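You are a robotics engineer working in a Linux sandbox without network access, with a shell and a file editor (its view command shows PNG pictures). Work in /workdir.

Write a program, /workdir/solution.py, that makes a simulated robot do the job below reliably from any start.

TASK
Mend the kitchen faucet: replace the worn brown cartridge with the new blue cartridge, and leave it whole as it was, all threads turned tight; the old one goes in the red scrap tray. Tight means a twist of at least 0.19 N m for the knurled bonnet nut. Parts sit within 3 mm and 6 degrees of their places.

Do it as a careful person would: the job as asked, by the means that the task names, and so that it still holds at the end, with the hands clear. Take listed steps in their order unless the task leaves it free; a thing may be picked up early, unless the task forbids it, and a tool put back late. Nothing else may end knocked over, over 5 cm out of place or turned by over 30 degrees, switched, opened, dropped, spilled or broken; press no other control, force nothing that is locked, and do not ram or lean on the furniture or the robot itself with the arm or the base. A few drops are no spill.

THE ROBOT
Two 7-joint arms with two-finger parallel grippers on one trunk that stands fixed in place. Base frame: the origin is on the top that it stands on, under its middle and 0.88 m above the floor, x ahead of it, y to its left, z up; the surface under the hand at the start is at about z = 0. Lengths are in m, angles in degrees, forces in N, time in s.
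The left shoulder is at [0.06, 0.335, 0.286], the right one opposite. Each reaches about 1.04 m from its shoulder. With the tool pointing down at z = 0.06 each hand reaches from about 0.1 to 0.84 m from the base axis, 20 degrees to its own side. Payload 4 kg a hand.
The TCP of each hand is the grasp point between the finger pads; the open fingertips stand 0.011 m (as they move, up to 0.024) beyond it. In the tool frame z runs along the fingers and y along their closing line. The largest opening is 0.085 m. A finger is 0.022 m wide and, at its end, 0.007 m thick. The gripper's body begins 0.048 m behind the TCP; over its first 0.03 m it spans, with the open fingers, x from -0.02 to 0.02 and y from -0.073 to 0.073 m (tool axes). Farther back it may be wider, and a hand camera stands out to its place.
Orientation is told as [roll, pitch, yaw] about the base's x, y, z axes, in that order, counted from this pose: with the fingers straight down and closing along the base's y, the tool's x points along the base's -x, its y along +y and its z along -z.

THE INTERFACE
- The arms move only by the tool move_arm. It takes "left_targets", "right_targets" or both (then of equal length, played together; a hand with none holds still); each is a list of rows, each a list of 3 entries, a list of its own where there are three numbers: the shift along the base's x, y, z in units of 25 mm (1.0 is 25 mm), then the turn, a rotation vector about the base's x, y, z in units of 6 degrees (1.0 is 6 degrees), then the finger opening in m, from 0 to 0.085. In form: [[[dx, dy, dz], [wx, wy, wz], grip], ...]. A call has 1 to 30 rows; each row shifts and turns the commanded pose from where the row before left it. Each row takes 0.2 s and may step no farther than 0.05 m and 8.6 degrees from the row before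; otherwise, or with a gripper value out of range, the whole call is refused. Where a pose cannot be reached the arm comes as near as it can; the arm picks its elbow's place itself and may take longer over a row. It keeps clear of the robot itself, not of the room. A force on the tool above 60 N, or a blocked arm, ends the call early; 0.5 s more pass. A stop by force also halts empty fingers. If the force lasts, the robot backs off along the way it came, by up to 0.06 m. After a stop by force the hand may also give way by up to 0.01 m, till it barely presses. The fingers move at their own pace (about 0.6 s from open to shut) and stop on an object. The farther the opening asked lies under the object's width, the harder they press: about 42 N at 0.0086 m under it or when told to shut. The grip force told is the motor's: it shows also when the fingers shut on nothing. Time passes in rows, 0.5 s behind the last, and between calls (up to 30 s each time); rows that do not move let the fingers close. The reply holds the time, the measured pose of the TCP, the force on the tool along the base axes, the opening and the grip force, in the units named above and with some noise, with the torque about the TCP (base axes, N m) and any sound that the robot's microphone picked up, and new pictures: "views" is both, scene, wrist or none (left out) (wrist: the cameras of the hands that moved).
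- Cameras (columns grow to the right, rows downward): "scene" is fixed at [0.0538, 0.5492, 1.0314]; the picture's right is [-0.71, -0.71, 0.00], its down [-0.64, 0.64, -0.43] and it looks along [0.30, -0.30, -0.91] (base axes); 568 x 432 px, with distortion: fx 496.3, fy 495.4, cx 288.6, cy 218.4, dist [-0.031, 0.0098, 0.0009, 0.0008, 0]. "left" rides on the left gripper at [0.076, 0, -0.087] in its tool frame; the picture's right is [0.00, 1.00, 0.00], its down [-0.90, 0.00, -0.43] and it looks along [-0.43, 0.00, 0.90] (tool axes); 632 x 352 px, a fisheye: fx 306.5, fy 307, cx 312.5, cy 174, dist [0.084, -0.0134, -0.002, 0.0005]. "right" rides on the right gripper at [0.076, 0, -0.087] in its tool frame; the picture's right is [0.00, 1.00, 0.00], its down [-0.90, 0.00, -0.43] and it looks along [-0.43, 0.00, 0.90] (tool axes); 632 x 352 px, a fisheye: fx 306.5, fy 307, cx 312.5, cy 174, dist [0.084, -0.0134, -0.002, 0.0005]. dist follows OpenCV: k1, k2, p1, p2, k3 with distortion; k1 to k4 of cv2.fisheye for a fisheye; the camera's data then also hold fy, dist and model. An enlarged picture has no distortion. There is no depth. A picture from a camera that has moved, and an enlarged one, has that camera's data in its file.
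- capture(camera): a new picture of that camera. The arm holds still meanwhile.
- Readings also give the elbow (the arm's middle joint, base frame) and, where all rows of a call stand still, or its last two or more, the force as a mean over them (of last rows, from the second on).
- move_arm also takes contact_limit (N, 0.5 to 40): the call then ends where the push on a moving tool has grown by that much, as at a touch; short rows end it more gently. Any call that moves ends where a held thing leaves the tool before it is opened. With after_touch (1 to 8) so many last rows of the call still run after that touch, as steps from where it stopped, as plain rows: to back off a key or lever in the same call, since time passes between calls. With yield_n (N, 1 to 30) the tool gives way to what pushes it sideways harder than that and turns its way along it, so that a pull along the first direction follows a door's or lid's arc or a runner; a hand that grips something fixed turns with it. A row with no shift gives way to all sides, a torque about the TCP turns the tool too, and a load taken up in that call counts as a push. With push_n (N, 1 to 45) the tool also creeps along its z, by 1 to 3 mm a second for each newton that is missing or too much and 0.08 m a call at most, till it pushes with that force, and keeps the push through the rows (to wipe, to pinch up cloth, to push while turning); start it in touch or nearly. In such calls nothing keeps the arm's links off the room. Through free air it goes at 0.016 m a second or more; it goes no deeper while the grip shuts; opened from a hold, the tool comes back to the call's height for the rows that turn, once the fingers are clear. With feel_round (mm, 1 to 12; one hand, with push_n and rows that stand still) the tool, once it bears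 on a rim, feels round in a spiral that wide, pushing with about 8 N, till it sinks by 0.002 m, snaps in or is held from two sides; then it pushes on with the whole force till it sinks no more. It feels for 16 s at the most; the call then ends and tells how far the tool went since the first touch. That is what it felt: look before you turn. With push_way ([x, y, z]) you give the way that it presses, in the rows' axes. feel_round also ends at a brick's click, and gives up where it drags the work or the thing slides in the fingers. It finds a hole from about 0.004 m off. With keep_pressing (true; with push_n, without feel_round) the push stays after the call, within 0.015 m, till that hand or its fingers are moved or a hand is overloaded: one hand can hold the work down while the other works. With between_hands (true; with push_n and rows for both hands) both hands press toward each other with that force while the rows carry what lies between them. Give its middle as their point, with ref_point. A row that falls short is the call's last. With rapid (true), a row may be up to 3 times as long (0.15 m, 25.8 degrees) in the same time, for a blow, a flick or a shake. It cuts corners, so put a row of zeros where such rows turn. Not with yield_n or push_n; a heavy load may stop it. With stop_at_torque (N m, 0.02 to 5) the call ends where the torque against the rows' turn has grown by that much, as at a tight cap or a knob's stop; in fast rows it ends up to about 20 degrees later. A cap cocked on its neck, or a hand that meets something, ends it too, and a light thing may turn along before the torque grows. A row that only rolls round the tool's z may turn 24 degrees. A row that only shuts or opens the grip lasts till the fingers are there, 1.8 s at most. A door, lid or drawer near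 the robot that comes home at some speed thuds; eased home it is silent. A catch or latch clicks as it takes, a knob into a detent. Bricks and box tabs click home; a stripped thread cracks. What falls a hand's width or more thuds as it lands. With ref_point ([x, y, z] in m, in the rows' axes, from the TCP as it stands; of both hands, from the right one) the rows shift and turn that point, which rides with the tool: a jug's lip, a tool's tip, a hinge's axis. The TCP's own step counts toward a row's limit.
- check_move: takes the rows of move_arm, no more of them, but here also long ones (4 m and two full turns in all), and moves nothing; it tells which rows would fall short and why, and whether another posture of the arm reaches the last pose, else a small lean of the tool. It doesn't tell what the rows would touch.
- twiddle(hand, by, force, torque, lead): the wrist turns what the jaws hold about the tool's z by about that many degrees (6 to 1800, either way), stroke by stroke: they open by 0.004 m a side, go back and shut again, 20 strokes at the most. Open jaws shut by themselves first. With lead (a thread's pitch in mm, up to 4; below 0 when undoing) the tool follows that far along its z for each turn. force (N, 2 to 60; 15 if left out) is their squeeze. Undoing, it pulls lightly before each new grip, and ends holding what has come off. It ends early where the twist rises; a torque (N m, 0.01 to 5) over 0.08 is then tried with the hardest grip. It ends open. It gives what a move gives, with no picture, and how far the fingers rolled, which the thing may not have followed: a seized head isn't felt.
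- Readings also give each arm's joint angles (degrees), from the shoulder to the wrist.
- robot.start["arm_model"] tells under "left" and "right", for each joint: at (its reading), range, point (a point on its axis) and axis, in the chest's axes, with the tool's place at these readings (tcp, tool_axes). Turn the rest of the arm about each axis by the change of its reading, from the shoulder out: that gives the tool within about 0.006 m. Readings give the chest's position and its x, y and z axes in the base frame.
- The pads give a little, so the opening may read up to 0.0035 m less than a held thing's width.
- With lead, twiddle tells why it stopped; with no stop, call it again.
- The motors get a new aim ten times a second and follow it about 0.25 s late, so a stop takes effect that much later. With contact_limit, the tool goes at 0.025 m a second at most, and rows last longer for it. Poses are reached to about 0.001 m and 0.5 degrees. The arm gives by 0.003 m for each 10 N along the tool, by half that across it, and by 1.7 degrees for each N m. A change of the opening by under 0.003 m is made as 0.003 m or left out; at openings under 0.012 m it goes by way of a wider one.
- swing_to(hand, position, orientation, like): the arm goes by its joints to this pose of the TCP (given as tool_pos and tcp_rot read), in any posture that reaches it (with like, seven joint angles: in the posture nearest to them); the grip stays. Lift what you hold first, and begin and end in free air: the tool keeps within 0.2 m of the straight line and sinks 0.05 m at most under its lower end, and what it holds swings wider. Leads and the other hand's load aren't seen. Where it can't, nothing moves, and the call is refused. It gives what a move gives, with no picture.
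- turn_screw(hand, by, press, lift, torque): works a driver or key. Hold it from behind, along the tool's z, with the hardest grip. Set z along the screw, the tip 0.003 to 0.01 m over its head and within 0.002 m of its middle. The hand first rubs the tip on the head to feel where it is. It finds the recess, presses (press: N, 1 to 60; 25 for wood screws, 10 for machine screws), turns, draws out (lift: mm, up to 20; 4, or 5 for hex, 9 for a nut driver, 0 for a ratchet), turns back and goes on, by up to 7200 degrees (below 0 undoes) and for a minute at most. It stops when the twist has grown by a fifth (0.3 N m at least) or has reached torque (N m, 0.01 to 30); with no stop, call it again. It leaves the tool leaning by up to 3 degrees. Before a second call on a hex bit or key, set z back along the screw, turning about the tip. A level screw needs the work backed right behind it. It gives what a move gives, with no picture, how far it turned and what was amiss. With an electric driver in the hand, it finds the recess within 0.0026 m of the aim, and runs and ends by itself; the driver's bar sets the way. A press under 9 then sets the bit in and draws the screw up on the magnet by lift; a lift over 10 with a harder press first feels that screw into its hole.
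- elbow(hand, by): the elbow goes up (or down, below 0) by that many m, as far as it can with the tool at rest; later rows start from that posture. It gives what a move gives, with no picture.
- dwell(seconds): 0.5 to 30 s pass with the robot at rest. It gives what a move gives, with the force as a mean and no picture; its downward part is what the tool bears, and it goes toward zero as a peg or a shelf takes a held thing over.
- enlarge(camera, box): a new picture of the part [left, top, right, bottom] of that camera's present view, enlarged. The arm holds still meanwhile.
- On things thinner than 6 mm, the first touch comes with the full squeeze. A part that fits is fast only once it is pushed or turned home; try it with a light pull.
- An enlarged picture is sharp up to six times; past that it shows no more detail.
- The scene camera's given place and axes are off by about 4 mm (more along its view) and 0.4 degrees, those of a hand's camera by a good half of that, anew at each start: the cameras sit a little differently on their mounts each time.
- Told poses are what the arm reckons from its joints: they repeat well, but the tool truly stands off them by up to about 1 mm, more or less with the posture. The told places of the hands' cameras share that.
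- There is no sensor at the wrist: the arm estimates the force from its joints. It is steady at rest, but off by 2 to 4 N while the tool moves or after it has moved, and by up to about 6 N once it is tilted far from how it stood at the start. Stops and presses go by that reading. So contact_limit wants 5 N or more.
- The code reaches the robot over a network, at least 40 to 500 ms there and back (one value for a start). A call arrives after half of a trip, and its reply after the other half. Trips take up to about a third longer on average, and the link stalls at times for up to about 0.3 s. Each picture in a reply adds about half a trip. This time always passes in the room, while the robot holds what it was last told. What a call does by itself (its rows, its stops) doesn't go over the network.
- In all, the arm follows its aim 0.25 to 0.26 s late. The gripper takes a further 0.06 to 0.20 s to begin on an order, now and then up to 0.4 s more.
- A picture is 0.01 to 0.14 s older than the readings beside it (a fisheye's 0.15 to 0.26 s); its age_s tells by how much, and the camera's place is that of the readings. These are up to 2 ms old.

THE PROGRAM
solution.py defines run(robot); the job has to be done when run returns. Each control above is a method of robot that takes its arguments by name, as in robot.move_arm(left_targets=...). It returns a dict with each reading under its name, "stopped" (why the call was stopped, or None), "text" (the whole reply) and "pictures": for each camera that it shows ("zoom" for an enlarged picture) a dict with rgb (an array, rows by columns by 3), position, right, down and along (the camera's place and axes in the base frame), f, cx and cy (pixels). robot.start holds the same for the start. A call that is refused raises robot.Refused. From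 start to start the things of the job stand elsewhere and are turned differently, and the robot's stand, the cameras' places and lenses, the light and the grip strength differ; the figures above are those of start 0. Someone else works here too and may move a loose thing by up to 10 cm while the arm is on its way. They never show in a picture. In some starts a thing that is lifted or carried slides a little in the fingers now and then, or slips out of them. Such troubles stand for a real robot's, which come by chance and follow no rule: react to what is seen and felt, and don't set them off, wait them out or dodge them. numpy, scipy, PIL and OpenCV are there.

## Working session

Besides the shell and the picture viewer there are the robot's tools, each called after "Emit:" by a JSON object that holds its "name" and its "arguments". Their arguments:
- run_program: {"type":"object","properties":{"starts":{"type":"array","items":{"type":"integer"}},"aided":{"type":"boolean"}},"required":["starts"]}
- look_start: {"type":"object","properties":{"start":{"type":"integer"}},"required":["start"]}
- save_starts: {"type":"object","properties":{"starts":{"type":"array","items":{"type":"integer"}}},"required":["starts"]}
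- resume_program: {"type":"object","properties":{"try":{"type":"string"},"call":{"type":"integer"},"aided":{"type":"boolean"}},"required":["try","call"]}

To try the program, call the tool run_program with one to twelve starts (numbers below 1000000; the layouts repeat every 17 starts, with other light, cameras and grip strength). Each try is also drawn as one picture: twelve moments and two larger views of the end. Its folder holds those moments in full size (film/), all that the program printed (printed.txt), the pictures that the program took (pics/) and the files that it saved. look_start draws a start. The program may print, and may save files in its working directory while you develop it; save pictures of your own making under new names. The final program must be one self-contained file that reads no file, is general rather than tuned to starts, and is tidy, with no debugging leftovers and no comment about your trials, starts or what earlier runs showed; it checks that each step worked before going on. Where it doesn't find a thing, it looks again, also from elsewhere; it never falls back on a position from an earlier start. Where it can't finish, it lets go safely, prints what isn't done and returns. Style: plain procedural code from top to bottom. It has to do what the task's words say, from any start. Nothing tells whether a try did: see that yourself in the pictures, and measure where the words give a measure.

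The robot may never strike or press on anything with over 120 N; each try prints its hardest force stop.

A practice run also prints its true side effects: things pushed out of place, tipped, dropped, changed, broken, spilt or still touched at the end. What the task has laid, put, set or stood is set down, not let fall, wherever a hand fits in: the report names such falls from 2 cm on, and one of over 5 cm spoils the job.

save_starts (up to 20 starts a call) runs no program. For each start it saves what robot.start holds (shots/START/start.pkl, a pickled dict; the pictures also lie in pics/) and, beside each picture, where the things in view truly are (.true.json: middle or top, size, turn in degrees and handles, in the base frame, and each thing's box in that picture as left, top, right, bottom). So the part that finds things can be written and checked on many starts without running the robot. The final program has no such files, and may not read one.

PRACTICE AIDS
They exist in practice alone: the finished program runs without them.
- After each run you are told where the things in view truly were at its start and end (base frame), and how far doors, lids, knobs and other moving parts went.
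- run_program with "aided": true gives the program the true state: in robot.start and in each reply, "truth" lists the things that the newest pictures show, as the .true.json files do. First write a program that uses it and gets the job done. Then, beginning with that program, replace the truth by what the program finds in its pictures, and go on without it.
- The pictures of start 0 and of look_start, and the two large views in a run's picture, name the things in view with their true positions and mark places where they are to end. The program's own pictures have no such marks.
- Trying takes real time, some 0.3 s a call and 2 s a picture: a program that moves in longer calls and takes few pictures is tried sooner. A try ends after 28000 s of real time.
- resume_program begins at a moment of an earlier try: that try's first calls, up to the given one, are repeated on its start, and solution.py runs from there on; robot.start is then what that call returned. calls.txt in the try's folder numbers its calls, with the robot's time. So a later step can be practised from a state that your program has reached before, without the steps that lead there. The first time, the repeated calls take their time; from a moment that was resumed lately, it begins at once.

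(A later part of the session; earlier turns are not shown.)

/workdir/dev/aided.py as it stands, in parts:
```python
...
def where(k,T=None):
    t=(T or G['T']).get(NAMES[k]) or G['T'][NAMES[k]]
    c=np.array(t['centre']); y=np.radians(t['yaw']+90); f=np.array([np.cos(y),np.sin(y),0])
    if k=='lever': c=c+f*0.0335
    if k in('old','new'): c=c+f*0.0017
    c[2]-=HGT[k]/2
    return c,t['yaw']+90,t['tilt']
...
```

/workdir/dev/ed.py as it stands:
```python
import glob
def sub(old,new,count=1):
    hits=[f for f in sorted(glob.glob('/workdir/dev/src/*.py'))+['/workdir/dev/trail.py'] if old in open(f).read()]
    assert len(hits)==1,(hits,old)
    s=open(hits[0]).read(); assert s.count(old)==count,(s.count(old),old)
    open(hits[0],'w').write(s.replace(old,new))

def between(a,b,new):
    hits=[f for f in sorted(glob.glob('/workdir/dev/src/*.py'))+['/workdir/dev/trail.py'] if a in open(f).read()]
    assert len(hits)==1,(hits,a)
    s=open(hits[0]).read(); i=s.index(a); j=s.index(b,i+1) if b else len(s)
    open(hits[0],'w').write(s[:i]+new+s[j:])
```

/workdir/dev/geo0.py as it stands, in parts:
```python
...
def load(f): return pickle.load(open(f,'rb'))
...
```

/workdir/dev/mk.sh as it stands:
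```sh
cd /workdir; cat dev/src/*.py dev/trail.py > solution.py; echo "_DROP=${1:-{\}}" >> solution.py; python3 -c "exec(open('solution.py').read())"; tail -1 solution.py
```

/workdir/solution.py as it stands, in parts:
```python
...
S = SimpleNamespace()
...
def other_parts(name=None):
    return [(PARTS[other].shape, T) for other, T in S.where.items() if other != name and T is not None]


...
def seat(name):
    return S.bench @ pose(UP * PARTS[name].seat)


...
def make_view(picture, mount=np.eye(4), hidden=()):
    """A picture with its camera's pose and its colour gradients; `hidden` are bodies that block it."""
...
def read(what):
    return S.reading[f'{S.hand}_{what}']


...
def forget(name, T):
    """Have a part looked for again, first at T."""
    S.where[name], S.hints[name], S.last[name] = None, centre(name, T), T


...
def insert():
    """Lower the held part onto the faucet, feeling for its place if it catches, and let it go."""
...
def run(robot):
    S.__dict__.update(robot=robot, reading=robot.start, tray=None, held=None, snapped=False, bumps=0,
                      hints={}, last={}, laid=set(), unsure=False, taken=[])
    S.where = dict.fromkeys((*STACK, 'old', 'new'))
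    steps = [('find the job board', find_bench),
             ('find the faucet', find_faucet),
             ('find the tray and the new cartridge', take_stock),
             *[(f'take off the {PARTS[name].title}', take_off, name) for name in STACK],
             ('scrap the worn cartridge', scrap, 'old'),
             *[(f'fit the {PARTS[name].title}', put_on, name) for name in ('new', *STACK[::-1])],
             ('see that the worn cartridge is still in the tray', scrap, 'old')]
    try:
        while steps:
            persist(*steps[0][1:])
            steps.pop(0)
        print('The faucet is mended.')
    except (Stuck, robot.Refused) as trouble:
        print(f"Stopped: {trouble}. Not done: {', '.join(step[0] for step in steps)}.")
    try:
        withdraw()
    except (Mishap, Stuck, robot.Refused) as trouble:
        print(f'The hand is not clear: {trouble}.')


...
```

Emit:
{"name": "run_program", "arguments": {"starts": [230,231,232,233,234,235,236,237,238,239,240,241], "aided": true}}

```text
start 230: the program ran to its end; ended at 1296 s after 658 calls; force stops 0; side effects: none; picture: runs/029_start230/film.png
truly, at the start (base frame, m): new blue cartridge middle [0.421, 0.139, 0.053], turned -53.0 degrees; dome cover middle [0.441, 0.332, 0.112], turned -103.0 degrees; lever handle middle [0.408, 0.34, 0.155], turned -103.0 degrees; red scrap tray top [0.364, 0.052, 0.019], turned -103.0 degrees; outlet tester middle [0.611, 0.032, 0.377], turned -103.0 degrees; sander switch middle [0.531, -0.026, 0.108], turned to -25.0 degrees (shut -25.0, open 25.0); carpenters pencil middle [0.58, -0.207, 0.364], turned 170.0 degrees; red scrap tray middle [0.364, 0.052, 0.029], turned -103.0 degrees; orbital sander middle [0.571, -0.05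, 0.078], turned 77.0 degrees; line laser middle [0.67, 0.152, 0.408], turned 167.0 degrees; filled panel middle [0.278, -0.156, 0.01], turned -100.0 degrees; sander battery middle [0.648, -0.056, 0.083], turned 77.0 degrees; staple gun lever middle [0.562, -0.259, 0.134], turned to -0.0 degrees (shut 0.0, open 24.0); sanding pad middle [0.573, -0.041, 0.007], turned to -0.0 degrees (shut 0.0, open 360.0); moisture meter middle [0.741, 0.474, 0.373], turned 167.0 degrees; staple gun middle [0.534, -0.257, 0.058], turned 177.0 degrees
truly, at the end (base frame, m): dome cover middle [0.442, 0.332, 0.112], turned -103.0 degrees; lever handle middle [0.408, 0.339, 0.156], turned -101.0 degrees; worn brown cartridge middle [0.364, 0.052, 0.057], turned -102.0 degrees; red scrap tray top [0.364, 0.052, 0.019], turned -103.0 degrees; faucet body middle [0.394, 0.343, 0.058], turned -104.0 degrees; faucet job board middle [0.431, 0.334, 0.015], turned -103.0 degrees; faucet leaflet middle [0.683, 0.294, 0.133], turned -103.0 degrees; red scrap tray middle [0.364, 0.052, 0.029], turned -103.0 degrees; sander switch middle [0.531, -0.026, 0.108], turned to -25.0 degrees (shut -25.0, open 25.0)
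truly, parts that move: sander switch turns from -25 (shut) to 25 (open) degrees: -25 at the start, -25 to -25 on the way, -25 at the end; staple gun lever turns from 0 (shut) to 24 (open) degrees: -0 at the start, -0 to -0 on the way, -0 at the end; sanding pad turns from 0 (shut) to 360 (open) degrees: -0 at the start, -0 to -0 on the way, -0 at the end; laser measure button slides from 0 (shut) to 3 (open) mm: -0 at the start, -0 to -0 on the way, -0 at the end; sander battery gauge button slides from 0 (shut) to 2 (open) mm: -0 at the start, -0 to -0 on the way, -0 at the end; charged battery gauge button slides from 0 (shut) to 2 (open) mm: -0 at the start, -0 to -0 on the way, -0 at the end
Trying anew: the lever slipped out of the fingers.
Trying anew: the bonnet nut slipped out of the fingers.
Trying anew: the bonnet nut is not where it was.
Trying anew: the dome cover slipped out of the fingers.
The faucet is mended.

start 231: the program ran to its end; ended at 1416 s after 555 calls; force stops 0; side effects: none; picture: runs/029_start231/film.png
truly, at the start (base frame, m): new blue cartridge middle [0.308, 0.156, 0.053], turned 160.0 degrees; dome cover middle [0.429, 0.271, 0.112], turned -104.0 degrees; lever handle middle [0.397, 0.279, 0.155], turned -104.0 degrees; red scrap tray top [0.348, -0.008, 0.019], turned -104.0 degrees; outlet tester middle [0.595, -0.032, 0.377], turned -104.0 degrees; tape measure middle [0.592, -0.165, 0.38], turned -124.0 degrees; sander switch middle [0.514, -0.089, 0.108], turned to -25.0 degrees (shut -25.0, open 25.0); carpenters pencil middle [0.56, -0.271, 0.364], turned 169.0 degrees; red scrap tray middle [0.348, -0.008, 0.029], turned -104.0 degrees; stud finder middle [0.767, 0.523, 0.376], turned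 166.0 degrees; moisture meter middle [0.732, 0.408, 0.373], turned 166.0 degrees; orbital sander middle [0.553, -0.113, 0.078], turned 76.0 degrees; stud finder button middle [0.781, 0.519, 0.395], slid to -0.0 (shut 0.0, open 0.003); laser measure middle [0.688, 0.213, 0.374], turned 166.0 degrees; toe kick panel middle [0.472, 0.784, 0.008], turned -104.0 degrees; sander battery middle [0.63, -0.121, 0.083], turned 76.0 degrees
truly, at the end (base frame, m): dome cover middle [0.431, 0.27, 0.112], turned -105.0 degrees; lever handle middle [0.397, 0.279, 0.155], turned -104.0 degrees; worn brown cartridge middle [0.349, -0.006, 0.057], turned -104.0 degrees; red scrap tray top [0.348, -0.008, 0.019], turned -104.0 degrees; faucet body middle [0.383, 0.282, 0.058], turned -104.0 degrees; faucet job board middle [0.42, 0.273, 0.015], turned -104.0 degrees; faucet leaflet middle [0.658, 0.224, 0.133], turned -104.0 degrees; outlet tester middle [0.595, -0.032, 0.377], turned -104.0 degrees; red scrap tray middle [0.348, -0.008, 0.029], turned -104.0 degrees; sander switch middle [0.514, -0.089, 0.108], turned to -25.0 degrees (shut -25.0, open 25.0)
truly, parts that move: sander switch turns from -25 (shut) to 25 (open) degrees: -25 at the start, -25 to -25 on the way, -25 at the end; stud finder button slides from 0 (shut) to 3 (open) mm: -0 at the start, -0 to -0 on the way, -0 at the end; spares drawer slides from 0 (shut) to 133 (open) mm: 0 at the start, 0 to 0 on the way, 0 at the end; sanding pad turns from 0 (shut) to 360 (open) degrees: -0 at the start, -0 to -0 on the way, -0 at the end; sander battery gauge button slides from 0 (shut) to 2 (open) mm: -0 at the start, -0 to -0 on the way, -0 at the end; staple gun lever turns from 0 (shut) to 24 (open) degrees: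 -0 at the start, -0 to -0 on the way, -0 at the end
Trying anew: the dome cover slipped out of the fingers.
Trying anew: the bonnet nut slipped out of the fingers.
Trying anew: the worn cartridge slipped out of the fingers.
Trying anew: the new cartridge slipped out of the fingers.
Trying anew: the pressure ring is not where it was.
The faucet is mended.

start 232: the program ran to its end; ended at 1551 s after 680 calls; force stops 0; side effects: none; picture: runs/029_start232/film.png
truly, at the start (base frame, m): new blue cartridge middle [0.466, -0.36, 0.053], turned -29.0 degrees; dome cover middle [0.381, -0.189, 0.112], turned -81.0 degrees; lever handle middle [0.348, -0.194, 0.155], turned -81.0 degrees; red scrap tray top [0.417, -0.477, 0.019], turned -81.0 degrees; moisture meter middle [0.604, 0.057, 0.373], turned -171.0 degrees; voltage pen middle [0.623, -0.041, 0.37], turned -171.0 degrees; outlet tester middle [0.653, -0.401, 0.377], turned -81.0 degrees; stud finder middle [0.591, 0.177, 0.376], turned -171.0 degrees; laser measure middle [0.641, -0.139, 0.374], turned -171.0 degrees; voltage pen button middle [0.67, -0.034, 0.383], slid to -0.0 (shut 0.0, open 0.003); faucet body middle [0.333, -0.197, 0.058], turned -81.0 degrees; faucet leaflet middle [0.603, -0.125, 0.133], turned -81.0 degrees; line laser middle [0.662, -0.268, 0.408], turned -171.0 degrees; faucet job board middle [0.371, -0.191, 0.015], turned -81.0 degrees; carpenters pencil middle [0.715, -0.634, 0.364], turned -168.0 degrees; sander switch middle [0.601, -0.485, 0.108], turned to -25.0 degrees (shut -25.0, open 25.0)
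truly, at the end (base frame, m): new blue cartridge middle [0.38, -0.19, 0.117], turned -81.0 degrees; dome cover middle [0.382, -0.189, 0.112], turned -81.0 degrees; lever handle middle [0.348, -0.194, 0.156], turned -81.0 degrees; worn brown cartridge middle [0.416, -0.478, 0.057], turned -80.0 degrees; red scrap tray top [0.417, -0.477, 0.019], turned -81.0 degrees; faucet body middle [0.334, -0.196, 0.058], turned -81.0 degrees; faucet job board middle [0.371, -0.191, 0.015], turned -81.0 degrees; voltage pen middle [0.623, -0.041, 0.37], turned -171.0 degrees; line laser middle [0.662, -0.268, 0.408], turned -171.0 degrees; faucet leaflet middle [0.603, -0.125, 0.133], turned -81.0 degrees; spares drawer middle [0.563, 0.384, 0.307], slid to 0.0 (shut 0.0, open 0.133); moisture meter middle [0.604, 0.057, 0.373], turned -171.0 degrees; outlet tester middle [0.653, -0.401, 0.377], turned -81.0 degrees; red scrap tray middle [0.417, -0.477, 0.029], turned -81.0 degrees; glue block middle [0.192, 0.518, 0.018], turned -76.0 degrees; charged battery middle [0.36, 0.403, 0.026], turned -174.0 degrees
truly, parts that move: voltage pen button slides from 0 (shut) to 3 (open) mm: -0 at the start, -0 to -0 on the way, -0 at the end; sander switch turns from -25 (shut) to 25 (open) degrees: -25 at the start, -25 to -25 on the way, -25 at the end; spares drawer slides from 0 (shut) to 133 (open) mm: 0 at the start, 0 to 0 on the way, 0 at the end; charged battery gauge button slides from 0 (shut) to 2 (open) mm: -0 at the start, -0 to -0 on the way, -0 at the end; sanding pad turns from 0 (shut) to 360 (open) degrees: -0 at the start, -0 to -0 on the way, -0 at the end; sander battery gauge button slides from 0 (shut) to 2 (open) mm: -0 at the start, -0 to -0 on the way, -0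 at the end; flat battery gauge button slides from 0 (shut) to 2 (open) mm: -0 at the start, -0 to -0 on the way, -0 at the end; staple gun lever turns from 0 (shut) to 24 (open) degrees: -0 at the start, -0 to -0 on the way, -0 at the end
Trying anew: the lever slipped out of the fingers.
Trying anew: the bonnet nut slipped out of the fingers.
Trying anew: the worn cartridge slipped out of the fingers.
The faucet is mended.

start 233: the program ran to its end; ended at 1084 s after 523 calls; force stops 0; side effects: none; picture: runs/029_start233/film.png
truly, at the start (base frame, m): new blue cartridge middle [0.436, 0.275, 0.053], turned 170.0 degrees; dome cover middle [0.358, 0.336, 0.112], turned -95.0 degrees; lever handle middle [0.325, 0.339, 0.155], turned -95.0 degrees; red scrap tray top [0.324, 0.048, 0.019], turned -95.0 degrees; outlet tester middle [0.572, 0.066, 0.377], turned -95.0 degrees; stud finder middle [0.649, 0.641, 0.376], turned 175.0 degrees; moisture meter middle [0.634, 0.522, 0.373], turned 175.0 degrees; tape measure middle [0.591, -0.066, 0.38], turned -115.0 degrees; stud finder button middle [0.664, 0.64, 0.395], slid to -0.0 (shut 0.0, open 0.003); line laser middle [0.612, 0.193, 0.408], turned 175.0 degrees; moisture meter button middle [0.661, 0.52, 0.389], slid to -0.0 (shut 0.0, open 0.003); line laser switch middle [0.622, 0.192, 0.463], turned to -25.0 degrees (shut -25.0, open 25.0); voltage pen middle [0.629, 0.422, 0.37], turned 175.0 degrees; carpenters pencil middle [0.577, -0.176, 0.364], turned 178.0 degrees; sander switch middle [0.502, -0.004, 0.108], turned to -25.0 degrees (shut -25.0, open 25.0); voltage pen button middle [0.676, 0.418, 0.383], slid to -0.0 (shut 0.0, open 0.003)
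truly, at the end (base frame, m): dome cover middle [0.359, 0.336, 0.112], turned -95.0 degrees; lever handle middle [0.325, 0.338, 0.156], turned -94.0 degrees; worn brown cartridge middle [0.331, 0.045, 0.038], turned -95.0 degrees; red scrap tray top [0.325, 0.048, 0.019], turned -95.0 degrees; faucet body middle [0.311, 0.34, 0.058], turned -95.0 degrees; faucet job board middle [0.348, 0.337, 0.015], turned -95.0 degrees; laser measure middle [0.623, 0.322, 0.374], turned 175.0 degrees; laser measure button middle [0.639, 0.321, 0.391], slid to -0.0 (shut 0.0, open 0.003); voltage pen middle [0.629, 0.422, 0.37], turned 175.0 degrees; line laser middle [0.612, 0.193, 0.408], turned 175.0 degrees; faucet leaflet middle [0.596, 0.353, 0.133], turned -96.0 degrees; voltage pen button middle [0.676, 0.418, 0.383], slid to -0.0 (shut 0.0, open 0.003); line laser switch middle [0.622, 0.192, 0.463], turned to -25.0 degrees (shut -25.0, open 25.0); moisture meter middle [0.634, 0.522, 0.373], turned 175.0 degrees; outlet tester middle [0.572, 0.066, 0.377], turned -95.0 degrees; moisture meter button middle [0.661, 0.52, 0.389], slid to -0.0 (shut 0.0, open 0.003)
truly, parts that move: stud finder button slides from 0 (shut) to 3 (open) mm: -0 at the start, -0 to -0 on the way, -0 at the end; moisture meter button slides from 0 (shut) to 3 (open) mm: -0 at the start, -0 to -0 on the way, -0 at the end; line laser switch turns from -25 (shut) to 25 (open) degrees: -25 at the start, -25 to -25 on the way, -25 at the end; sander switch turns from -25 (shut) to 25 (open) degrees: -25 at the start, -25 to -25 on the way, -25 at the end; voltage pen button slides from 0 (shut) to 3 (open) mm: -0 at the start, -0 to -0 on the way, -0 at the end; spares drawer slides from 0 (shut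) to 133 (open) mm: 0 at the start, 0 to 0 on the way, 0 at the end; wedges drawer slides from 0 (shut) to 133 (open) mm: 0 at the start, 0 to 0 on the way, 0 at the end; sanding pad turns from 0 (shut) to 360 (open) degrees: -0 at the start, -0 to -0 on the way, -0 at the end
Trying anew: the lever slipped out of the fingers.
Trying anew: the worn cartridge slipped out of the fingers.
Trying anew: the lever slipped out of the fingers.
The faucet is mended.

start 234: the program ran to its end; ended at 1153 s after 535 calls; force stops 0; side effects: none; picture: runs/029_start234/film.png
truly, at the start (base frame, m): new blue cartridge middle [0.441, -0.454, 0.053], turned 62.0 degrees; dome cover middle [0.389, -0.274, 0.112], turned -82.0 degrees; lever handle middle [0.355, -0.278, 0.155], turned -82.0 degrees; red scrap tray top [0.417, -0.562, 0.019], turned -82.0 degrees; outlet tester middle [0.655, -0.492, 0.377], turned -82.0 degrees; moisture meter middle [0.618, -0.033, 0.373], turned -172.0 degrees; line laser middle [0.667, -0.36, 0.408], turned -172.0 degrees; moisture meter button middle [0.646, -0.03, 0.389], slid to -0.0 (shut 0.0, open 0.003); stud finder middle [0.608, 0.087, 0.376], turned -172.0 degrees; voltage pen middle [0.635, -0.132, 0.37], turned -172.0 degrees; line laser switch middle [0.677, -0.358, 0.463], turned to -25.0 degrees (shut -25.0, open 25.0); stud finder button middle [0.623, 0.089, 0.395], slid to -0.0 (shut 0.0, open 0.003); sander switch middle [0.601, -0.575, 0.108], turned to -25.0 degrees (shut -25.0, open 25.0); laser measure middle [0.65, -0.231, 0.374], turned -172.0 degrees; tape measure middle [0.702, -0.617, 0.38], turned -102.0 degrees; red scrap tray middle [0.417, -0.562, 0.029], turned -82.0 degrees
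truly, at the end (base frame, m): new blue cartridge middle [0.387, -0.274, 0.117], turned -83.0 degrees; dome cover middle [0.389, -0.273, 0.112], turned -82.0 degrees; lever handle middle [0.355, -0.278, 0.156], turned -83.0 degrees; worn brown cartridge middle [0.416, -0.562, 0.057], turned -83.0 degrees; red scrap tray top [0.417, -0.562, 0.019], turned -82.0 degrees; faucet body middle [0.341, -0.28, 0.058], turned -83.0 degrees; faucet job board middle [0.379, -0.275, 0.015], turned -82.0 degrees; laser measure middle [0.65, -0.231, 0.374], turned -172.0 degrees; laser measure button middle [0.666, -0.229, 0.391], slid to -0.0 (shut 0.0, open 0.003); tees drawer middle [0.568, 0.424, 0.385], slid to 0.0 (shut 0.0, open 0.133); knobs drawer middle [0.569, 0.424, 0.463], slid to 0.0 (shut 0.0, open 0.133); voltage pen middle [0.635, -0.132, 0.37], turned -172.0 degrees; line laser middle [0.667, -0.36, 0.408], turned -172.0 degrees; brads drawer middle [0.569, 0.424, 0.307], slid to -0.0 (shut 0.0, open 0.133); faucet leaflet middle [0.621, -0.184, 0.133], turned -84.0 degrees; line laser switch middle [0.677, -0.358, 0.463], turned to -25.0 degrees (shut -25.0, open 25.0)
truly, parts that move: moisture meter button slides from 0 (shut) to 3 (open) mm: -0 at the start, -0 to -0 on the way, -0 at the end; line laser switch turns from -25 (shut) to 25 (open) degrees: -25 at the start, -25 to -25 on the way, -25 at the end; stud finder button slides from 0 (shut) to 3 (open) mm: -0 at the start, -0 to -0 on the way, -0 at the end; sander switch turns from -25 (shut) to 25 (open) degrees: -25 at the start, -25 to -25 on the way, -25 at the end; elbows drawer slides from 0 (shut) to 133 (open) mm: 0 at the start, 0 to 0 on the way, 0 at the end; braces drawer slides from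 0 (shut) to 133 (open) mm: 0 at the start, 0 to 0 on the way, 0 at the end; brads drawer slides from 0 (shut) to 133 (open) mm: -0 at the start, -0 to -0 on the way, -0 at the end; wedges drawer slides from 0 (shut) to 133 (open) mm: 0 at the start, 0 to 0 on the way, 0 at the end
Trying anew: the bonnet nut slipped out of the fingers.
Trying anew: the new cartridge slipped out of the fingers.
Trying anew: the new cartridge slipped out of the fingers.
The faucet is mended.

start 235: the program ran to its end; ended at 1099 s after 551 calls; force stops 0; side effects: none; picture: runs/029_start235/film.png
truly, at the start (base frame, m): new blue cartridge middle [0.275, 0.195, 0.053], turned 36.0 degrees; dome cover middle [0.386, 0.365, 0.112], turned -95.0 degrees; lever handle middle [0.352, 0.368, 0.155], turned -95.0 degrees; red scrap tray top [0.351, 0.077, 0.019], turned -95.0 degrees; outlet tester middle [0.598, 0.094, 0.377], turned -95.0 degrees; voltage pen middle [0.657, 0.45, 0.37], turned 175.0 degrees; laser measure middle [0.651, 0.35, 0.374], turned 175.0 degrees; tape measure middle [0.617, -0.038, 0.38], turned -115.0 degrees; moisture meter middle [0.662, 0.55, 0.373], turned 175.0 degrees; moisture meter button middle [0.69, 0.548, 0.389], slid to -0.0 (shut 0.0, open 0.003); carpenters pencil middle [0.603, -0.148, 0.364], turned 178.0 degrees; line laser middle [0.639, 0.221, 0.408], turned 175.0 degrees; sander switch middle [0.528, 0.024, 0.108], turned to -25.0 degrees (shut -25.0, open 25.0); stud finder middle [0.678, 0.669, 0.376], turned 175.0 degrees; red scrap tray middle [0.351, 0.077, 0.029], turned -95.0 degrees; stud finder button middle [0.693, 0.668, 0.395], slid to -0.0 (shut 0.0, open 0.003)
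truly, at the end (base frame, m): dome cover middle [0.387, 0.365, 0.112], turned -61.0 degrees; lever handle middle [0.353, 0.368, 0.156], turned -95.0 degrees; worn brown cartridge middle [0.355, 0.078, 0.057], turned -94.0 degrees; red scrap tray top [0.351, 0.077, 0.019], turned -95.0 degrees; faucet body middle [0.338, 0.369, 0.058], turned -95.0 degrees; faucet job board middle [0.376, 0.366, 0.015], turned -95.0 degrees; voltage pen middle [0.657, 0.45, 0.37], turned 175.0 degrees; faucet leaflet middle [0.625, 0.341, 0.133], turned -96.0 degrees; moisture meter middle [0.662, 0.55, 0.373], turned 175.0 degrees; red scrap tray middle [0.351, 0.077, 0.029], turned -95.0 degrees; sander switch middle [0.528, 0.024, 0.108], turned to -25.0 degrees (shut -25.0, open 25.0); stud finder middle [0.678, 0.669, 0.376], turned 175.0 degrees
truly, parts that move: moisture meter button slides from 0 (shut) to 3 (open) mm: -0 at the start, -0 to -0 on the way, -0 at the end; sander switch turns from -25 (shut) to 25 (open) degrees: -25 at the start, -25 to -25 on the way, -25 at the end; stud finder button slides from 0 (shut) to 3 (open) mm: -0 at the start, -0 to -0 on the way, -0 at the end; sanding pad turns from 0 (shut) to 360 (open) degrees: -0 at the start, -0 to -0 on the way, -0 at the end; spares drawer slides from 0 (shut) to 133 (open) mm: 0 at the start, 0 to 0 on the way, 0 at the end; sander battery gauge button slides from 0 (shut) to 2 (open) mm: -0 at the start, -0 to -0 on the way, -0 at the end; staple gun lever turns from 0 (shut) to 24 (open) degrees: -0 at the start, -0 to -0 on the way, -0 at the end
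Trying anew: the pressure ring slipped out of the fingers.
Trying anew: the bonnet nut slipped out of the fingers.
Trying anew: the dome cover slipped out of the fingers.
The faucet is mended.

start 236: the program ran to its end; ended at 1077 s after 559 calls; force stops 0; side effects: none; picture: runs/029_start236/film.png
truly, at the start (base frame, m): new blue cartridge middle [0.412, 0.372, 0.053], turned 118.0 degrees; dome cover middle [0.32, 0.385, 0.112], turned -91.0 degrees; lever handle middle [0.286, 0.386, 0.155], turned -91.0 degrees; red scrap tray top [0.307, 0.095, 0.019], turned -91.0 degrees; outlet tester middle [0.552, 0.131, 0.377], turned -91.0 degrees; sander switch middle [0.488, 0.056, 0.108], turned to -25.0 degrees (shut -25.0, open 25.0); tape measure middle [0.581, 0.001, 0.38], turned -111.0 degrees; laser measure middle [0.585, 0.391, 0.374], turned 179.0 degrees; line laser middle [0.584, 0.261, 0.408], turned 179.0 degrees; carpenters pencil middle [0.575, -0.109, 0.364], turned -178.0 degrees; orbital sander middle [0.532, 0.042, 0.078], turned 89.0 degrees; red scrap tray middle [0.307, 0.095, 0.029], turned -91.0 degrees; sander battery middle [0.608, 0.053, 0.083], turned 89.0 degrees; voltage pen middle [0.583, 0.491, 0.37], turned 179.0 degrees; sanding pad middle [0.532, 0.051, 0.007], turned to -0.0 degrees (shut 0.0, open 360.0); staple gun lever middle [0.569, -0.164, 0.134], turned to -0.0 degrees (shut 0.0, open 24.0)
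truly, at the end (base frame, m): dome cover middle [0.321, 0.386, 0.112], turned -96.0 degrees; lever handle middle [0.287, 0.386, 0.156], turned -91.0 degrees; worn brown cartridge middle [0.305, 0.097, 0.057], turned -85.0 degrees; red scrap tray top [0.307, 0.095, 0.019], turned -91.0 degrees; faucet body middle [0.272, 0.386, 0.058], turned -91.0 degrees; faucet job board middle [0.31, 0.385, 0.015], turned -91.0 degrees; laser measure middle [0.585, 0.391, 0.374], turned 179.0 degrees; line laser middle [0.584, 0.261, 0.408], turned 179.0 degrees; faucet leaflet middle [0.559, 0.413, 0.133], turned -92.0 degrees; outlet tester middle [0.552, 0.131, 0.377], turned -91.0 degrees; red scrap tray middle [0.307, 0.095, 0.029], turned -91.0 degrees; sander switch middle [0.488, 0.056, 0.108], turned to -25.0 degrees (shut -25.0, open 25.0)
truly, parts that move: sander switch turns from -25 (shut) to 25 (open) degrees: -25 at the start, -25 to -25 on the way, -25 at the end; sanding pad turns from 0 (shut) to 360 (open) degrees: -0 at the start, -0 to -0 on the way, -0 at the end; staple gun lever turns from 0 (shut) to 24 (open) degrees: -0 at the start, -0 to -0 on the way, -0 at the end; spares drawer slides from 0 (shut) to 133 (open) mm: 0 at the start, 0 to 0 on the way, 0 at the end; sander battery gauge button slides from 0 (shut) to 2 (open) mm: -0 at the start, -0 to -0 on the way, -0 at the end
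Trying anew: the lever slipped out of the fingers.
Trying anew: the pressure ring slipped out of the fingers.
Trying anew: the new cartridge slipped out of the fingers.
The faucet is mended.

start 237: the program ran to its end; ended at 1258 s after 520 calls; force stops 0; side effects: none; picture: runs/029_start237/film.png
truly, at the start (base frame, m): new blue cartridge middle [0.437, -0.377, 0.053], turned -29.0 degrees; dome cover middle [0.358, -0.193, 0.112], turned -81.0 degrees; lever handle middle [0.325, -0.198, 0.155], turned -81.0 degrees; red scrap tray top [0.393, -0.481, 0.019], turned -81.0 degrees; outlet tester middle [0.629, -0.405, 0.377], turned -81.0 degrees; tape measure middle [0.679, -0.529, 0.38], turned -101.0 degrees; moisture meter middle [0.582, 0.053, 0.373], turned -171.0 degrees; voltage pen middle [0.6, -0.045, 0.37], turned -171.0 degrees; carpenters pencil middle [0.692, -0.638, 0.364], turned -168.0 degrees; stud finder middle [0.569, 0.173, 0.376], turned -171.0 degrees; voltage pen button middle [0.647, -0.038, 0.383], slid to -0.0 (shut 0.0, open 0.003); laser measure middle [0.619, -0.143, 0.374], turned -171.0 degrees; sander switch middle [0.578, -0.489, 0.108], turned to -25.0 degrees (shut -25.0, open 25.0); laser measure button middle [0.634, -0.141, 0.391], slid to -0.0 (shut 0.0, open 0.003); line laser middle [0.639, -0.272, 0.408], turned -171.0 degrees; faucet leaflet middle [0.593, -0.114, 0.133], turned -80.0 degrees
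truly, at the end (base frame, m): new blue cartridge middle [0.356, -0.193, 0.117], turned -81.0 degrees; dome cover middle [0.358, -0.192, 0.112], turned -76.0 degrees; lever handle middle [0.325, -0.199, 0.156], turned -80.0 degrees; worn brown cartridge middle [0.392, -0.482, 0.057], turned -81.0 degrees; red scrap tray top [0.393, -0.481, 0.019], turned -81.0 degrees; faucet body middle [0.311, -0.2, 0.058], turned -81.0 degrees; faucet job board middle [0.348, -0.194, 0.015], turned -81.0 degrees; laser measure middle [0.619, -0.143, 0.374], turned -171.0 degrees; laser measure button middle [0.634, -0.141, 0.391], slid to -0.0 (shut 0.0, open 0.003); voltage pen middle [0.6, -0.045, 0.37], turned -171.0 degrees; spares drawer middle [0.542, 0.38, 0.307], slid to 0.0 (shut 0.0, open 0.133); line laser middle [0.639, -0.272, 0.408], turned -171.0 degrees; faucet leaflet middle [0.593, -0.114, 0.133], turned -80.0 degrees; voltage pen button middle [0.647, -0.038, 0.383], slid to -0.0 (shut 0.0, open 0.003); line laser switch middle [0.649, -0.27, 0.463], turned to -25.0 degrees (shut -25.0, open 25.0); moisture meter middle [0.582, 0.053, 0.373], turned -171.0 degrees
truly, parts that move: voltage pen button slides from 0 (shut) to 3 (open) mm: -0 at the start, -0 to -0 on the way, -0 at the end; sander switch turns from -25 (shut) to 25 (open) degrees: -25 at the start, -25 to -25 on the way, -25 at the end; laser measure button slides from 0 (shut) to 3 (open) mm: -0 at the start, -0 to -0 on the way, -0 at the end; spares drawer slides from 0 (shut) to 133 (open) mm: 0 at the start, 0 to 0 on the way, 0 at the end; staple gun lever turns from 0 (shut) to 24 (open) degrees: -0 at the start, -0 to -0 on the way, -0 at the end; sander battery release button slides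 from 0 (shut) to 3 (open) mm: -0 at the start, -0 to -0 on the way, -0 at the end; sanding pad turns from 0 (shut) to 360 (open) degrees: -0 at the start, -0 to -0 on the way, -0 at the end; charged battery gauge button slides from 0 (shut) to 2 (open) mm: -0 at the start, -0 to -0 on the way, -0 at the end
Trying anew: the dome cover slipped out of the fingers.
Trying anew: the new cartridge slipped out of the fingers.
Trying anew: the bonnet nut slipped out of the fingers.
The faucet is mended.

start 238: the program ran to its end; ended at 998 s after 477 calls; force stops 0; side effects: none; picture: runs/029_start238/film.png
truly, at the start (base frame, m): new blue cartridge middle [0.199, 0.274, 0.053], turned -76.0 degrees; dome cover middle [0.318, 0.413, 0.112], turned -91.0 degrees; lever handle middle [0.285, 0.414, 0.155], turned -91.0 degrees; red scrap tray top [0.304, 0.123, 0.019], turned -91.0 degrees; laser measure middle [0.583, 0.417, 0.374], turned 179.0 degrees; voltage pen middle [0.582, 0.517, 0.37], turned 179.0 degrees; laser measure button middle [0.599, 0.417, 0.391], slid to -0.0 (shut 0.0, open 0.003); outlet tester middle [0.549, 0.157, 0.377], turned -91.0 degrees; tape measure middle [0.577, 0.027, 0.38], turned -111.0 degrees; voltage pen button middle [0.63, 0.516, 0.383], slid to -0.0 (shut 0.0, open 0.003); moisture meter middle [0.581, 0.617, 0.373], turned 179.0 degrees; carpenters pencil middle [0.571, -0.083, 0.364], turned -178.0 degrees; moisture meter button middle [0.608, 0.617, 0.389], slid to -0.0 (shut 0.0, open 0.003); line laser middle [0.581, 0.287, 0.408], turned 179.0 degrees; sander switch middle [0.484, 0.083, 0.108], turned to -25.0 degrees (shut -25.0, open 25.0); faucet leaflet middle [0.555, 0.427, 0.133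], turned -92.0 degrees
truly, at the end (base frame, m): dome cover middle [0.319, 0.413, 0.112], turned -92.0 degrees; lever handle middle [0.285, 0.414, 0.156], turned -91.0 degrees; worn brown cartridge middle [0.302, 0.121, 0.057], turned -91.0 degrees; red scrap tray top [0.304, 0.123, 0.019], turned -91.0 degrees; faucet body middle [0.27, 0.414, 0.058], turned -91.0 degrees; faucet job board middle [0.308, 0.413, 0.015], turned -91.0 degrees; laser measure middle [0.583, 0.417, 0.374], turned 179.0 degrees; laser measure button middle [0.599, 0.417, 0.391], slid to -0.0 (shut 0.0, open 0.003); voltage pen middle [0.582, 0.517, 0.37], turned 179.0 degrees; line laser middle [0.581, 0.287, 0.408], turned 179.0 degrees; faucet leaflet middle [0.555, 0.427, 0.133], turned -92.0 degrees; voltage pen button middle [0.63, 0.516, 0.383], slid to -0.0 (shut 0.0, open 0.003); line laser switch middle [0.591, 0.287, 0.463], turned to -25.0 degrees (shut -25.0, open 25.0); moisture meter middle [0.581, 0.617, 0.373], turned 179.0 degrees; outlet tester middle [0.549, 0.157, 0.377], turned -91.0 degrees; moisture meter button middle [0.608, 0.617, 0.389], slid to -0.0 (shut 0.0, open 0.003)
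truly, parts that move: laser measure button slides from 0 (shut) to 3 (open) mm: -0 at the start, -0 to -0 on the way, -0 at the end; voltage pen button slides from 0 (shut) to 3 (open) mm: -0 at the start, -0 to -0 on the way, -0 at the end; moisture meter button slides from 0 (shut) to 3 (open) mm: -0 at the start, -0 to -0 on the way, -0 at the end; sander switch turns from -25 (shut) to 25 (open) degrees: -25 at the start, -25 to -25 on the way, -25 at the end; stud finder button slides from 0 (shut) to 3 (open) mm: -0 at the start, -0 to -0 on the way, -0 at the end; sanding pad turns from 0 (shut) to 360 (open) degrees: -0 at the start, -0 to -0 on the way, -0 at the end; sander battery gauge button slides from 0 (shut) to 2 (open) mm: -0 at the start, -0 to -0 on the way, -0 at the end; flat battery gauge button slides from 0 (shut) to 2 (open) mm: -0 at the start, -0 to -0 on the way, -0 at the end
Trying anew: the lever slipped out of the fingers.
The faucet is mended.

start 239: the program ran to its end; ended at 1332 s after 584 calls; force stops 0; side effects: none; picture: runs/029_start239/film.png
truly, at the start (base frame, m): new blue cartridge middle [0.367, 0.197, 0.053], turned 170.0 degrees; dome cover middle [0.344, 0.333, 0.112], turned -93.0 degrees; lever handle middle [0.31, 0.335, 0.155], turned -93.0 degrees; red scrap tray top [0.317, 0.044, 0.019], turned -93.0 degrees; outlet tester middle [0.564, 0.068, 0.377], turned -93.0 degrees; sander switch middle [0.496, -0.003, 0.108], turned to -25.0 degrees (shut -25.0, open 25.0); tape measure middle [0.586, -0.063, 0.38], turned -113.0 degrees; laser measure middle [0.609, 0.326, 0.374], turned 177.0 degrees; red scrap tray middle [0.317, 0.044, 0.029], turned -93.0 degrees; orbital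 sander middle [0.539, -0.02, 0.078], turned 87.0 degrees; line laser middle [0.601, 0.196, 0.408], turned 177.0 degrees; sander battery middle [0.616, -0.012, 0.083], turned 87.0 degrees; stud finder middle [0.627, 0.646, 0.376], turned 177.0 degrees; faucet body middle [0.296, 0.336, 0.058], turned -93.0 degrees; sanding pad middle [0.539, -0.01, 0.007], turned to -0.0 degrees (shut 0.0, open 360.0); staple gun lever middle [0.566, -0.227, 0.134], turned to -0.0 degrees (shut 0.0, open 24.0)
truly, at the end (base frame, m): dome cover middle [0.345, 0.333, 0.112], turned 123.0 degrees; lever handle middle [0.31, 0.335, 0.155], turned -93.0 degrees; worn brown cartridge middle [0.316, 0.044, 0.057], turned -93.0 degrees; red scrap tray top [0.317, 0.044, 0.019], turned -93.0 degrees; faucet body middle [0.296, 0.336, 0.058], turned -93.0 degrees; faucet job board middle [0.334, 0.334, 0.015], turned -93.0 degrees; laser measure middle [0.609, 0.326, 0.374], turned 177.0 degrees; line laser middle [0.601, 0.196, 0.408], turned 177.0 degrees; faucet leaflet middle [0.584, 0.327, 0.133], turned -92.0 degrees; outlet tester middle [0.564, 0.068, 0.377], turned -93.0 degrees; red scrap tray middle [0.317, 0.044, 0.029], turned -93.0 degrees; sander switch middle [0.496, -0.003, 0.108], turned to -25.0 degrees (shut -25.0, open 25.0)
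truly, parts that move: sander switch turns from -25 (shut) to 25 (open) degrees: -25 at the start, -25 to -25 on the way, -25 at the end; sanding pad turns from 0 (shut) to 360 (open) degrees: -0 at the start, -0 to -0 on the way, -0 at the end; staple gun lever turns from 0 (shut) to 24 (open) degrees: -0 at the start, -0 to -0 on the way, -0 at the end; spares drawer slides from 0 (shut) to 133 (open) mm: 0 at the start, 0 to 0 on the way, 0 at the end; flat battery gauge button slides from 0 (shut) to 2 (open) mm: -0 at the start, -0 to -0 on the way, -0 at the end; wedges drawer slides from 0 (shut) to 133 (open) mm: 0 at the start, 0 to 0 on the way, 0 at the end; sander battery gauge button slides from 0 (shut) to 2 (open) mm: -0 at the start, -0 to -0 on the way, -0 at the end; charged battery gauge button slides from 0 (shut) to 2 (open) mm: -0 at the start, -0 to -0 on the way, -0 at the end
Trying anew: the lever slipped out of the fingers.
Trying anew: the dome cover slipped out of the fingers.
Trying anew: the bonnet nut is not where it was.
Trying anew: there is no free way for the hand.
The faucet is mended.

start 240: the program ran to its end; ended at 941 s after 484 calls; force stops 0; side effects: none; picture: runs/029_start240/film.png
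truly, at the start (base frame, m): new blue cartridge middle [0.403, 0.186, 0.053], turned 49.0 degrees; dome cover middle [0.363, 0.348, 0.112], turned -97.0 degrees; lever handle middle [0.329, 0.352, 0.155], turned -97.0 degrees; red scrap tray top [0.319, 0.061, 0.019], turned -97.0 degrees; outlet tester middle [0.567, 0.07, 0.377], turned -97.0 degrees; tape measure middle [0.582, -0.062, 0.38], turned -117.0 degrees; moisture meter middle [0.644, 0.525, 0.373], turned 173.0 degrees; carpenters pencil middle [0.564, -0.171, 0.364], turned 176.0 degrees; line laser middle [0.612, 0.196, 0.408], turned 173.0 degrees; voltage pen middle [0.636, 0.425, 0.37], turned 173.0 degrees; sander switch middle [0.495, 0.003, 0.108], turned to -25.0 degrees (shut -25.0, open 25.0); moisture meter button middle [0.672, 0.521, 0.389], slid to -0.0 (shut 0.0, open 0.003); laser measure middle [0.627, 0.325, 0.374], turned 173.0 degrees; stud finder middle [0.664, 0.643, 0.376], turned 173.0 degrees; faucet body middle [0.315, 0.353, 0.058], turned -97.0 degrees; orbital sander middle [0.537, -0.016, 0.078], turned 83.0 degrees
truly, at the end (base frame, m): dome cover middle [0.363, 0.347, 0.112], turned -95.0 degrees; lever handle middle [0.33, 0.352, 0.156], turned -98.0 degrees; worn brown cartridge middle [0.318, 0.059, 0.057], turned -96.0 degrees; red scrap tray top [0.32, 0.061, 0.019], turned -97.0 degrees; faucet body middle [0.315, 0.354, 0.058], turned -97.0 degrees; faucet job board middle [0.353, 0.349, 0.015], turned -97.0 degrees; line laser middle [0.612, 0.196, 0.408], turned 173.0 degrees; faucet leaflet middle [0.609, 0.343, 0.133], turned -97.0 degrees; outlet tester middle [0.567, 0.07, 0.377], turned -97.0 degrees; red scrap tray middle [0.32, 0.061, 0.029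], turned -97.0 degrees; sander switch middle [0.495, 0.003, 0.108], turned to -25.0 degrees (shut -25.0, open 25.0); carpenters pencil middle [0.564, -0.171, 0.364], turned 176.0 degrees
truly, parts that move: sander switch turns from -25 (shut) to 25 (open) degrees: -25 at the start, -25 to -25 on the way, -25 at the end; moisture meter button slides from 0 (shut) to 3 (open) mm: -0 at the start, -0 to -0 on the way, -0 at the end; sanding pad turns from 0 (shut) to 360 (open) degrees: -0 at the start, -0 to -0 on the way, -0 at the end; sander battery gauge button slides from 0 (shut) to 2 (open) mm: -0 at the start, -0 to -0 on the way, -0 at the end; staple gun lever turns from 0 (shut) to 24 (open) degrees: -0 at the start, -0 to -0 on the way, -0 at the end
Trying anew: the dome cover slipped out of the fingers.
Trying anew: the new cartridge slipped out of the fingers.
Trying anew: the dome cover slipped out of the fingers.
The faucet is mended.

start 241: the program ran to its end; ended at 1342 s after 647 calls; force stops 0; side effects: none; picture: runs/029_start241/film.png
truly, at the start (base frame, m): new blue cartridge middle [0.424, -0.281, 0.053], turned -164.0 degrees; dome cover middle [0.33, -0.219, 0.112], turned -83.0 degrees; lever handle middle [0.297, -0.223, 0.155], turned -83.0 degrees; red scrap tray top [0.353, -0.508, 0.019], turned -83.0 degrees; moisture meter middle [0.564, 0.018, 0.373], turned -173.0 degrees; voltage pen middle [0.579, -0.081, 0.37], turned -173.0 degrees; moisture meter button middle [0.592, 0.021, 0.389], slid to -0.0 (shut 0.0, open 0.003); voltage pen button middle [0.626, -0.076, 0.383], slid to -0.0 (shut 0.0, open 0.003); laser measure middle [0.593, -0.181, 0.374], turned -173.0 degrees; outlet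 tester middle [0.592, -0.442, 0.377], turned -83.0 degrees; stud finder middle [0.556, 0.137, 0.376], turned -173.0 degrees; tape measure middle [0.637, -0.568, 0.38], turned -103.0 degrees; line laser middle [0.607, -0.31, 0.408], turned -173.0 degrees; line laser switch middle [0.617, -0.309, 0.463], turned to -25.0 degrees (shut -25.0, open 25.0); sander switch middle [0.538, -0.524, 0.108], turned to -25.0 degrees (shut -25.0, open 25.0); carpenters pencil middle [0.645, -0.678, 0.364], turned -170.0 degrees
truly, at the end (base frame, m): new blue cartridge middle [0.329, -0.219, 0.117], turned -83.0 degrees; dome cover middle [0.331, -0.219, 0.112], turned -83.0 degrees; lever handle middle [0.297, -0.223, 0.156], turned -82.0 degrees; worn brown cartridge middle [0.36, -0.508, 0.035], turned 98.0 degrees; red scrap tray top [0.353, -0.508, 0.019], turned -83.0 degrees; faucet body middle [0.283, -0.224, 0.058], turned -84.0 degrees; faucet job board middle [0.32, -0.22, 0.015], turned -83.0 degrees; laser measure middle [0.593, -0.181, 0.374], turned -173.0 degrees; voltage pen middle [0.579, -0.081, 0.37], turned -173.0 degrees; line laser middle [0.607, -0.31, 0.408], turned -173.0 degrees; spares drawer middle [0.538, 0.346, 0.307], slid to 0.0 (shut 0.0, open 0.133); faucet leaflet middle [0.57, -0.135, 0.133], turned -84.0 degrees; line laser switch middle [0.617, -0.309, 0.463], turned to -25.0 degrees (shut -25.0, open 25.0); moisture meter middle [0.564, 0.018, 0.373], turned -173.0 degrees; outlet tester middle [0.592, -0.442, 0.377], turned -83.0 degrees; moisture meter button middle [0.592, 0.021, 0.389], slid to -0.0 (shut 0.0, open 0.003)
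truly, parts that move: moisture meter button slides from 0 (shut) to 3 (open) mm: -0 at the start, -0 to -0 on the way, -0 at the end; voltage pen button slides from 0 (shut) to 3 (open) mm: -0 at the start, -0 to -0 on the way, -0 at the end; line laser switch turns from -25 (shut) to 25 (open) degrees: -25 at the start, -25 to -25 on the way, -25 at the end; sander switch turns from -25 (shut) to 25 (open) degrees: -25 at the start, -25 to -25 on the way, -25 at the end; spares drawer slides from 0 (shut) to 133 (open) mm: 0 at the start, 0 to 0 on the way, 0 at the end; sanding pad turns from 0 (shut) to 360 (open) degrees: -0 at the start, -0 to -0 on the way, -0 at the end; sander battery gauge button slides from 0 (shut) to 2 (open) mm: -0 at the start, -0 to -0 on the way, -0 at the end; staple gun lever turns from 0 (shut) to 24 (open) degrees: -0 at the start, -0 to -0 on the way, -0 at the end
Trying anew: the pressure ring slipped out of the fingers.
Trying anew: the worn cartridge slipped out of the fingers.
Trying anew: the new cartridge slipped out of the fingers.
The faucet is mended.
```

```bash
cd /workdir; python3 dev/sum.py 029 | grep "==\|marks" | cut -c1-170; grep -n "no free way" -B14 -A12 runs/029_start239/log.txt | cut -c1-200
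```

```text
== 029_start230 658 1295.4 end cpu 135 unwinds 1
  marks le .67/.73 ne .74/.80 do .64/.76 nu .11/.83 ri .71/.79 ol .69/.75 | tw 0.57 0.52 -0.26 snap
== 029_start231 555 1416.1 end cpu 170 unwinds 1
  marks le .73/.79 do .66/.77 ne .76/.80 nu .79/.84 ri .10/.77 ol .71/.76 | tw 0.8 0.8 0.17 snap
== 029_start232 680 1550.6 end cpu 175 unwinds 1
  marks le .66/.75 ne .79/.80 do .65/.76 nu .80/.84 ri .74/.79 ol .70/.76 | tw 0.93 0.91 0.09 snap
== 029_start233 523 1084.2 end cpu 194 unwinds 1
  marks le .72/.77 ne .75/.80 do .70/.77 nu .82/.86 ri .71/.79 ol .71/.76 | tw 0.73 0.71 0.05 snap
== 029_start234 535 1153.0 end cpu 170 unwinds 2
  marks le .73/.76 do .65/.73 nu .80/.84 ne .74/.81 ri .71/.80 ol .70/.76 | tw 1.0 1.0 0.01 snap
== 029_start235 551 1099.4 end cpu 139 unwinds 1
  marks le .73/.78 do .32/.79 nu .79/.85 ri .75/.79 ol .72/.77 ne .76/.80 | tw 0.36 0.35 -0.06 snap
== 029_start236 559 1076.9 end cpu 84 unwinds 1
  marks le .74/.77 ne .77/.81 do .63/.76 nu .79/.84 ri .73/.78 ol .70/.75 | tw 0.59 0.58 0.02 snap
== 029_start237 520 1258.2 end cpu 178 unwinds 1
  marks le .56/.78 do .67/.76 ne .25/.79 nu .80/.84 ri .70/.79 ol .72/.77 | tw 0.5 0.48 -0.22 snap
== 029_start238 477 998.2 end cpu 84 unwinds 1
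  marks le .69/.79 ne .77/.81 do .70/.80 nu .82/.85 ri .67/.80 ol .73/.77 | tw 1.03 1.03 0.1 snap
== 029_start239 584 1331.6 end cpu 279 unwinds 2
  marks le .32/.77 ne .54/.79 do .69/.77 nu .13/.84 ri .70/.78 ol .69/.75 | tw 0.71 0.72 0.0 snap
== 029_start240 484 941.2 end cpu 73 unwinds 1
  marks le .73/.76 do .68/.77 ne .77/.81 nu .82/.83 ri .72/.77 ol .71/.75 | tw 0.4 0.39 0.03 snap
== 029_start241 647 1342.1 end cpu 263 unwinds 1
  marks le .68/.76 do .65/.72 nu .78/.82 ri .74/.78 ne .73/.78 ol .56/.72 | tw 0.6 0.63 -0.03 snap
456- 519 1196.5     fit dome 0.70 [ 1.  -0.  85.6] y0.0 t0.3 err [ 0.3  0.7 -1.9] y0.0 n1 v1
457- 519 1196.5  persist put_on lever
458- 519 1196.5   plan 0.4s ('hand', '[ 50.6 319.9  44.3] y159.3 t0.1', 'w', 38, np.int64(56), True)
459- 519 1196.5   come_to <lever w38 [ 0.   0.  27.2]> 56
460- 522 1205.5    at [ 49.9 319.3  99.7] y159.4 t0.1 j [ -30.   37.   20.   98.  -16.   48. -100.] roll 114 0.3s
461- 523 1205.5     fit lever 0.70 [ 50.  319.5  17.1] y-171.1 t0.2 err [-1.5  0.7 -0.4] y0.1 n1 v1
462- 525 1209.6    go-> False [ 49.3 319.7  43.8] y158.9 t0.5 aim [ 49.9 319.5  44.4] y158.9 t0.2 F [0.5, -0.1, 0.1] held 
463- 526 1209.6     fit lever 0.78 [ 50.1 319.6  17.7] y-171.0 t0.4 err [-1.4  0.8  0.2] y0.2 n1 v1
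464- 526 1209.6   take <lever w38 [ 0.   0.  27.2]>
465- 529 1213.6     fit lever 0.32 [ 52.  319.6  37.2] y-171.3 t0.6 err [ 3.3 -0.7 18.7] y-4.2 n1 v1
466- 529 1213.6     dump 19 low_lever
467- 529 1213.6     fit lever 0.46 [ 44.  321.8  22.9] y-170.6 t19.3 err [-4.7  1.5  4.4] y-2.0 n3 v1
468- 529 1213.6    hold [  6.8   0.2 -40.8] t19.7 w38.1
469- 529 1213.6   insert
470: 529 1213.6     !! Mishap there is no free way for the hand | hand [ 50.2 319.9  63.8] y158.9 t0.5 w38.1 None
471- 529 1213.6   set_down
472- 529 1213.6    rest [ 55. 315.  17.] y-44.4 t0.0 gap 0.0 0s
473- 531 1223.6    at [ 56.6 308.2 112.2] y-74.4 t19.4 j [-49.  36. -30. 106.  50.  50.  66.] roll -82 0.3s
474- 532 1223.6     fit lever 0.49 [ 54.6 315.7  71.2] y-43.3 t0.1 TRUE [ 29.9 336.2  95. ] tilt 17 n1 v1
475- 532 1223.6     dump 20 low_lever
476- 532 1223.6     fit lever 0.56 [ 53.6 321.1  68.7] y-40.2 t14.6 TRUE [ 29.9 336.2  95. ] tilt 17 n3 v1
477- 532 1223.6    hold [  1.9   0.6 -45.4] t4.8 w38.1
478- 534 1229.1    go-> True [ 55.1 313.2  61. ] y-78.8 t4.9 aim [ 55.2 313.2  57.4] y-78.8 t4.8 F [-1.3, -0.8, -3.4] held [ 55.  315.2  15.6] y-44.5 t0.3
479- 534 1229.1    let_go
480- 537 1232.0     fit lever 0.68 [ 55.7 313.5  17. ] y-45.4 t0.2 err [-0.4  0.3 -0.5] y0.8 n1 v1
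481- 537 1232.0   review lever
482- 540 1241.4    at [  33.9 -291.1  219.5] y-0.2 t0.1 j [ 16.  25. -39.  98.  17.  63. -57.] roll 41 0.2s
```

```bash
cd /workdir && python3 - <<'E'
import sys; sys.path.insert(0,'/workdir/dev')
from ed import *
sub("    except (Stuck, robot.Refused) as trouble:\n        print(f\"Stopped","    except (Stuck, robot.Refused, ValueError, cv2.error) as trouble:\n        print(f\"Stopped")
E
sh dev/mk.sh; cat >> solution.py <<'E'
def find_bench():
    d=pickle.load(open('/workdir/runs/027_start311/d002_ident_new.pkl','rb')); st=dict(d['state']); st.pop('reading'); S.__dict__.update(st)
    S.where['new']=d['found']; S.first_parts=other_parts(); S.first_views=[]
    for v in pickle.load(open('/workdir/runs/027_start311/d001_survey.pkl','rb'))['views']:
        w=make_view(v['picture'],hidden=v['hidden']); w.eye=v['eye']; S.first_views.append(w)
    S.lens=S.first_views[0].picture; forget('lever',seat('lever')); S.unsure=True
    return True
find_faucet=take_stock=lambda: True
E
python3 -c "exec(open('solution.py').read())"; sed -n 62,70p runs/026_start311/calls.txt
```

```text
_DROP={}
62 159.2 s move_arm
63 162.2 s move_arm
64 162.4 s enlarge
65 164.3 s move_arm
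66 167.2 s move_arm
67 170.0 s move_arm
68 173.6 s move_arm
69 174.9 s move_arm
70 175.2 s enlarge
```

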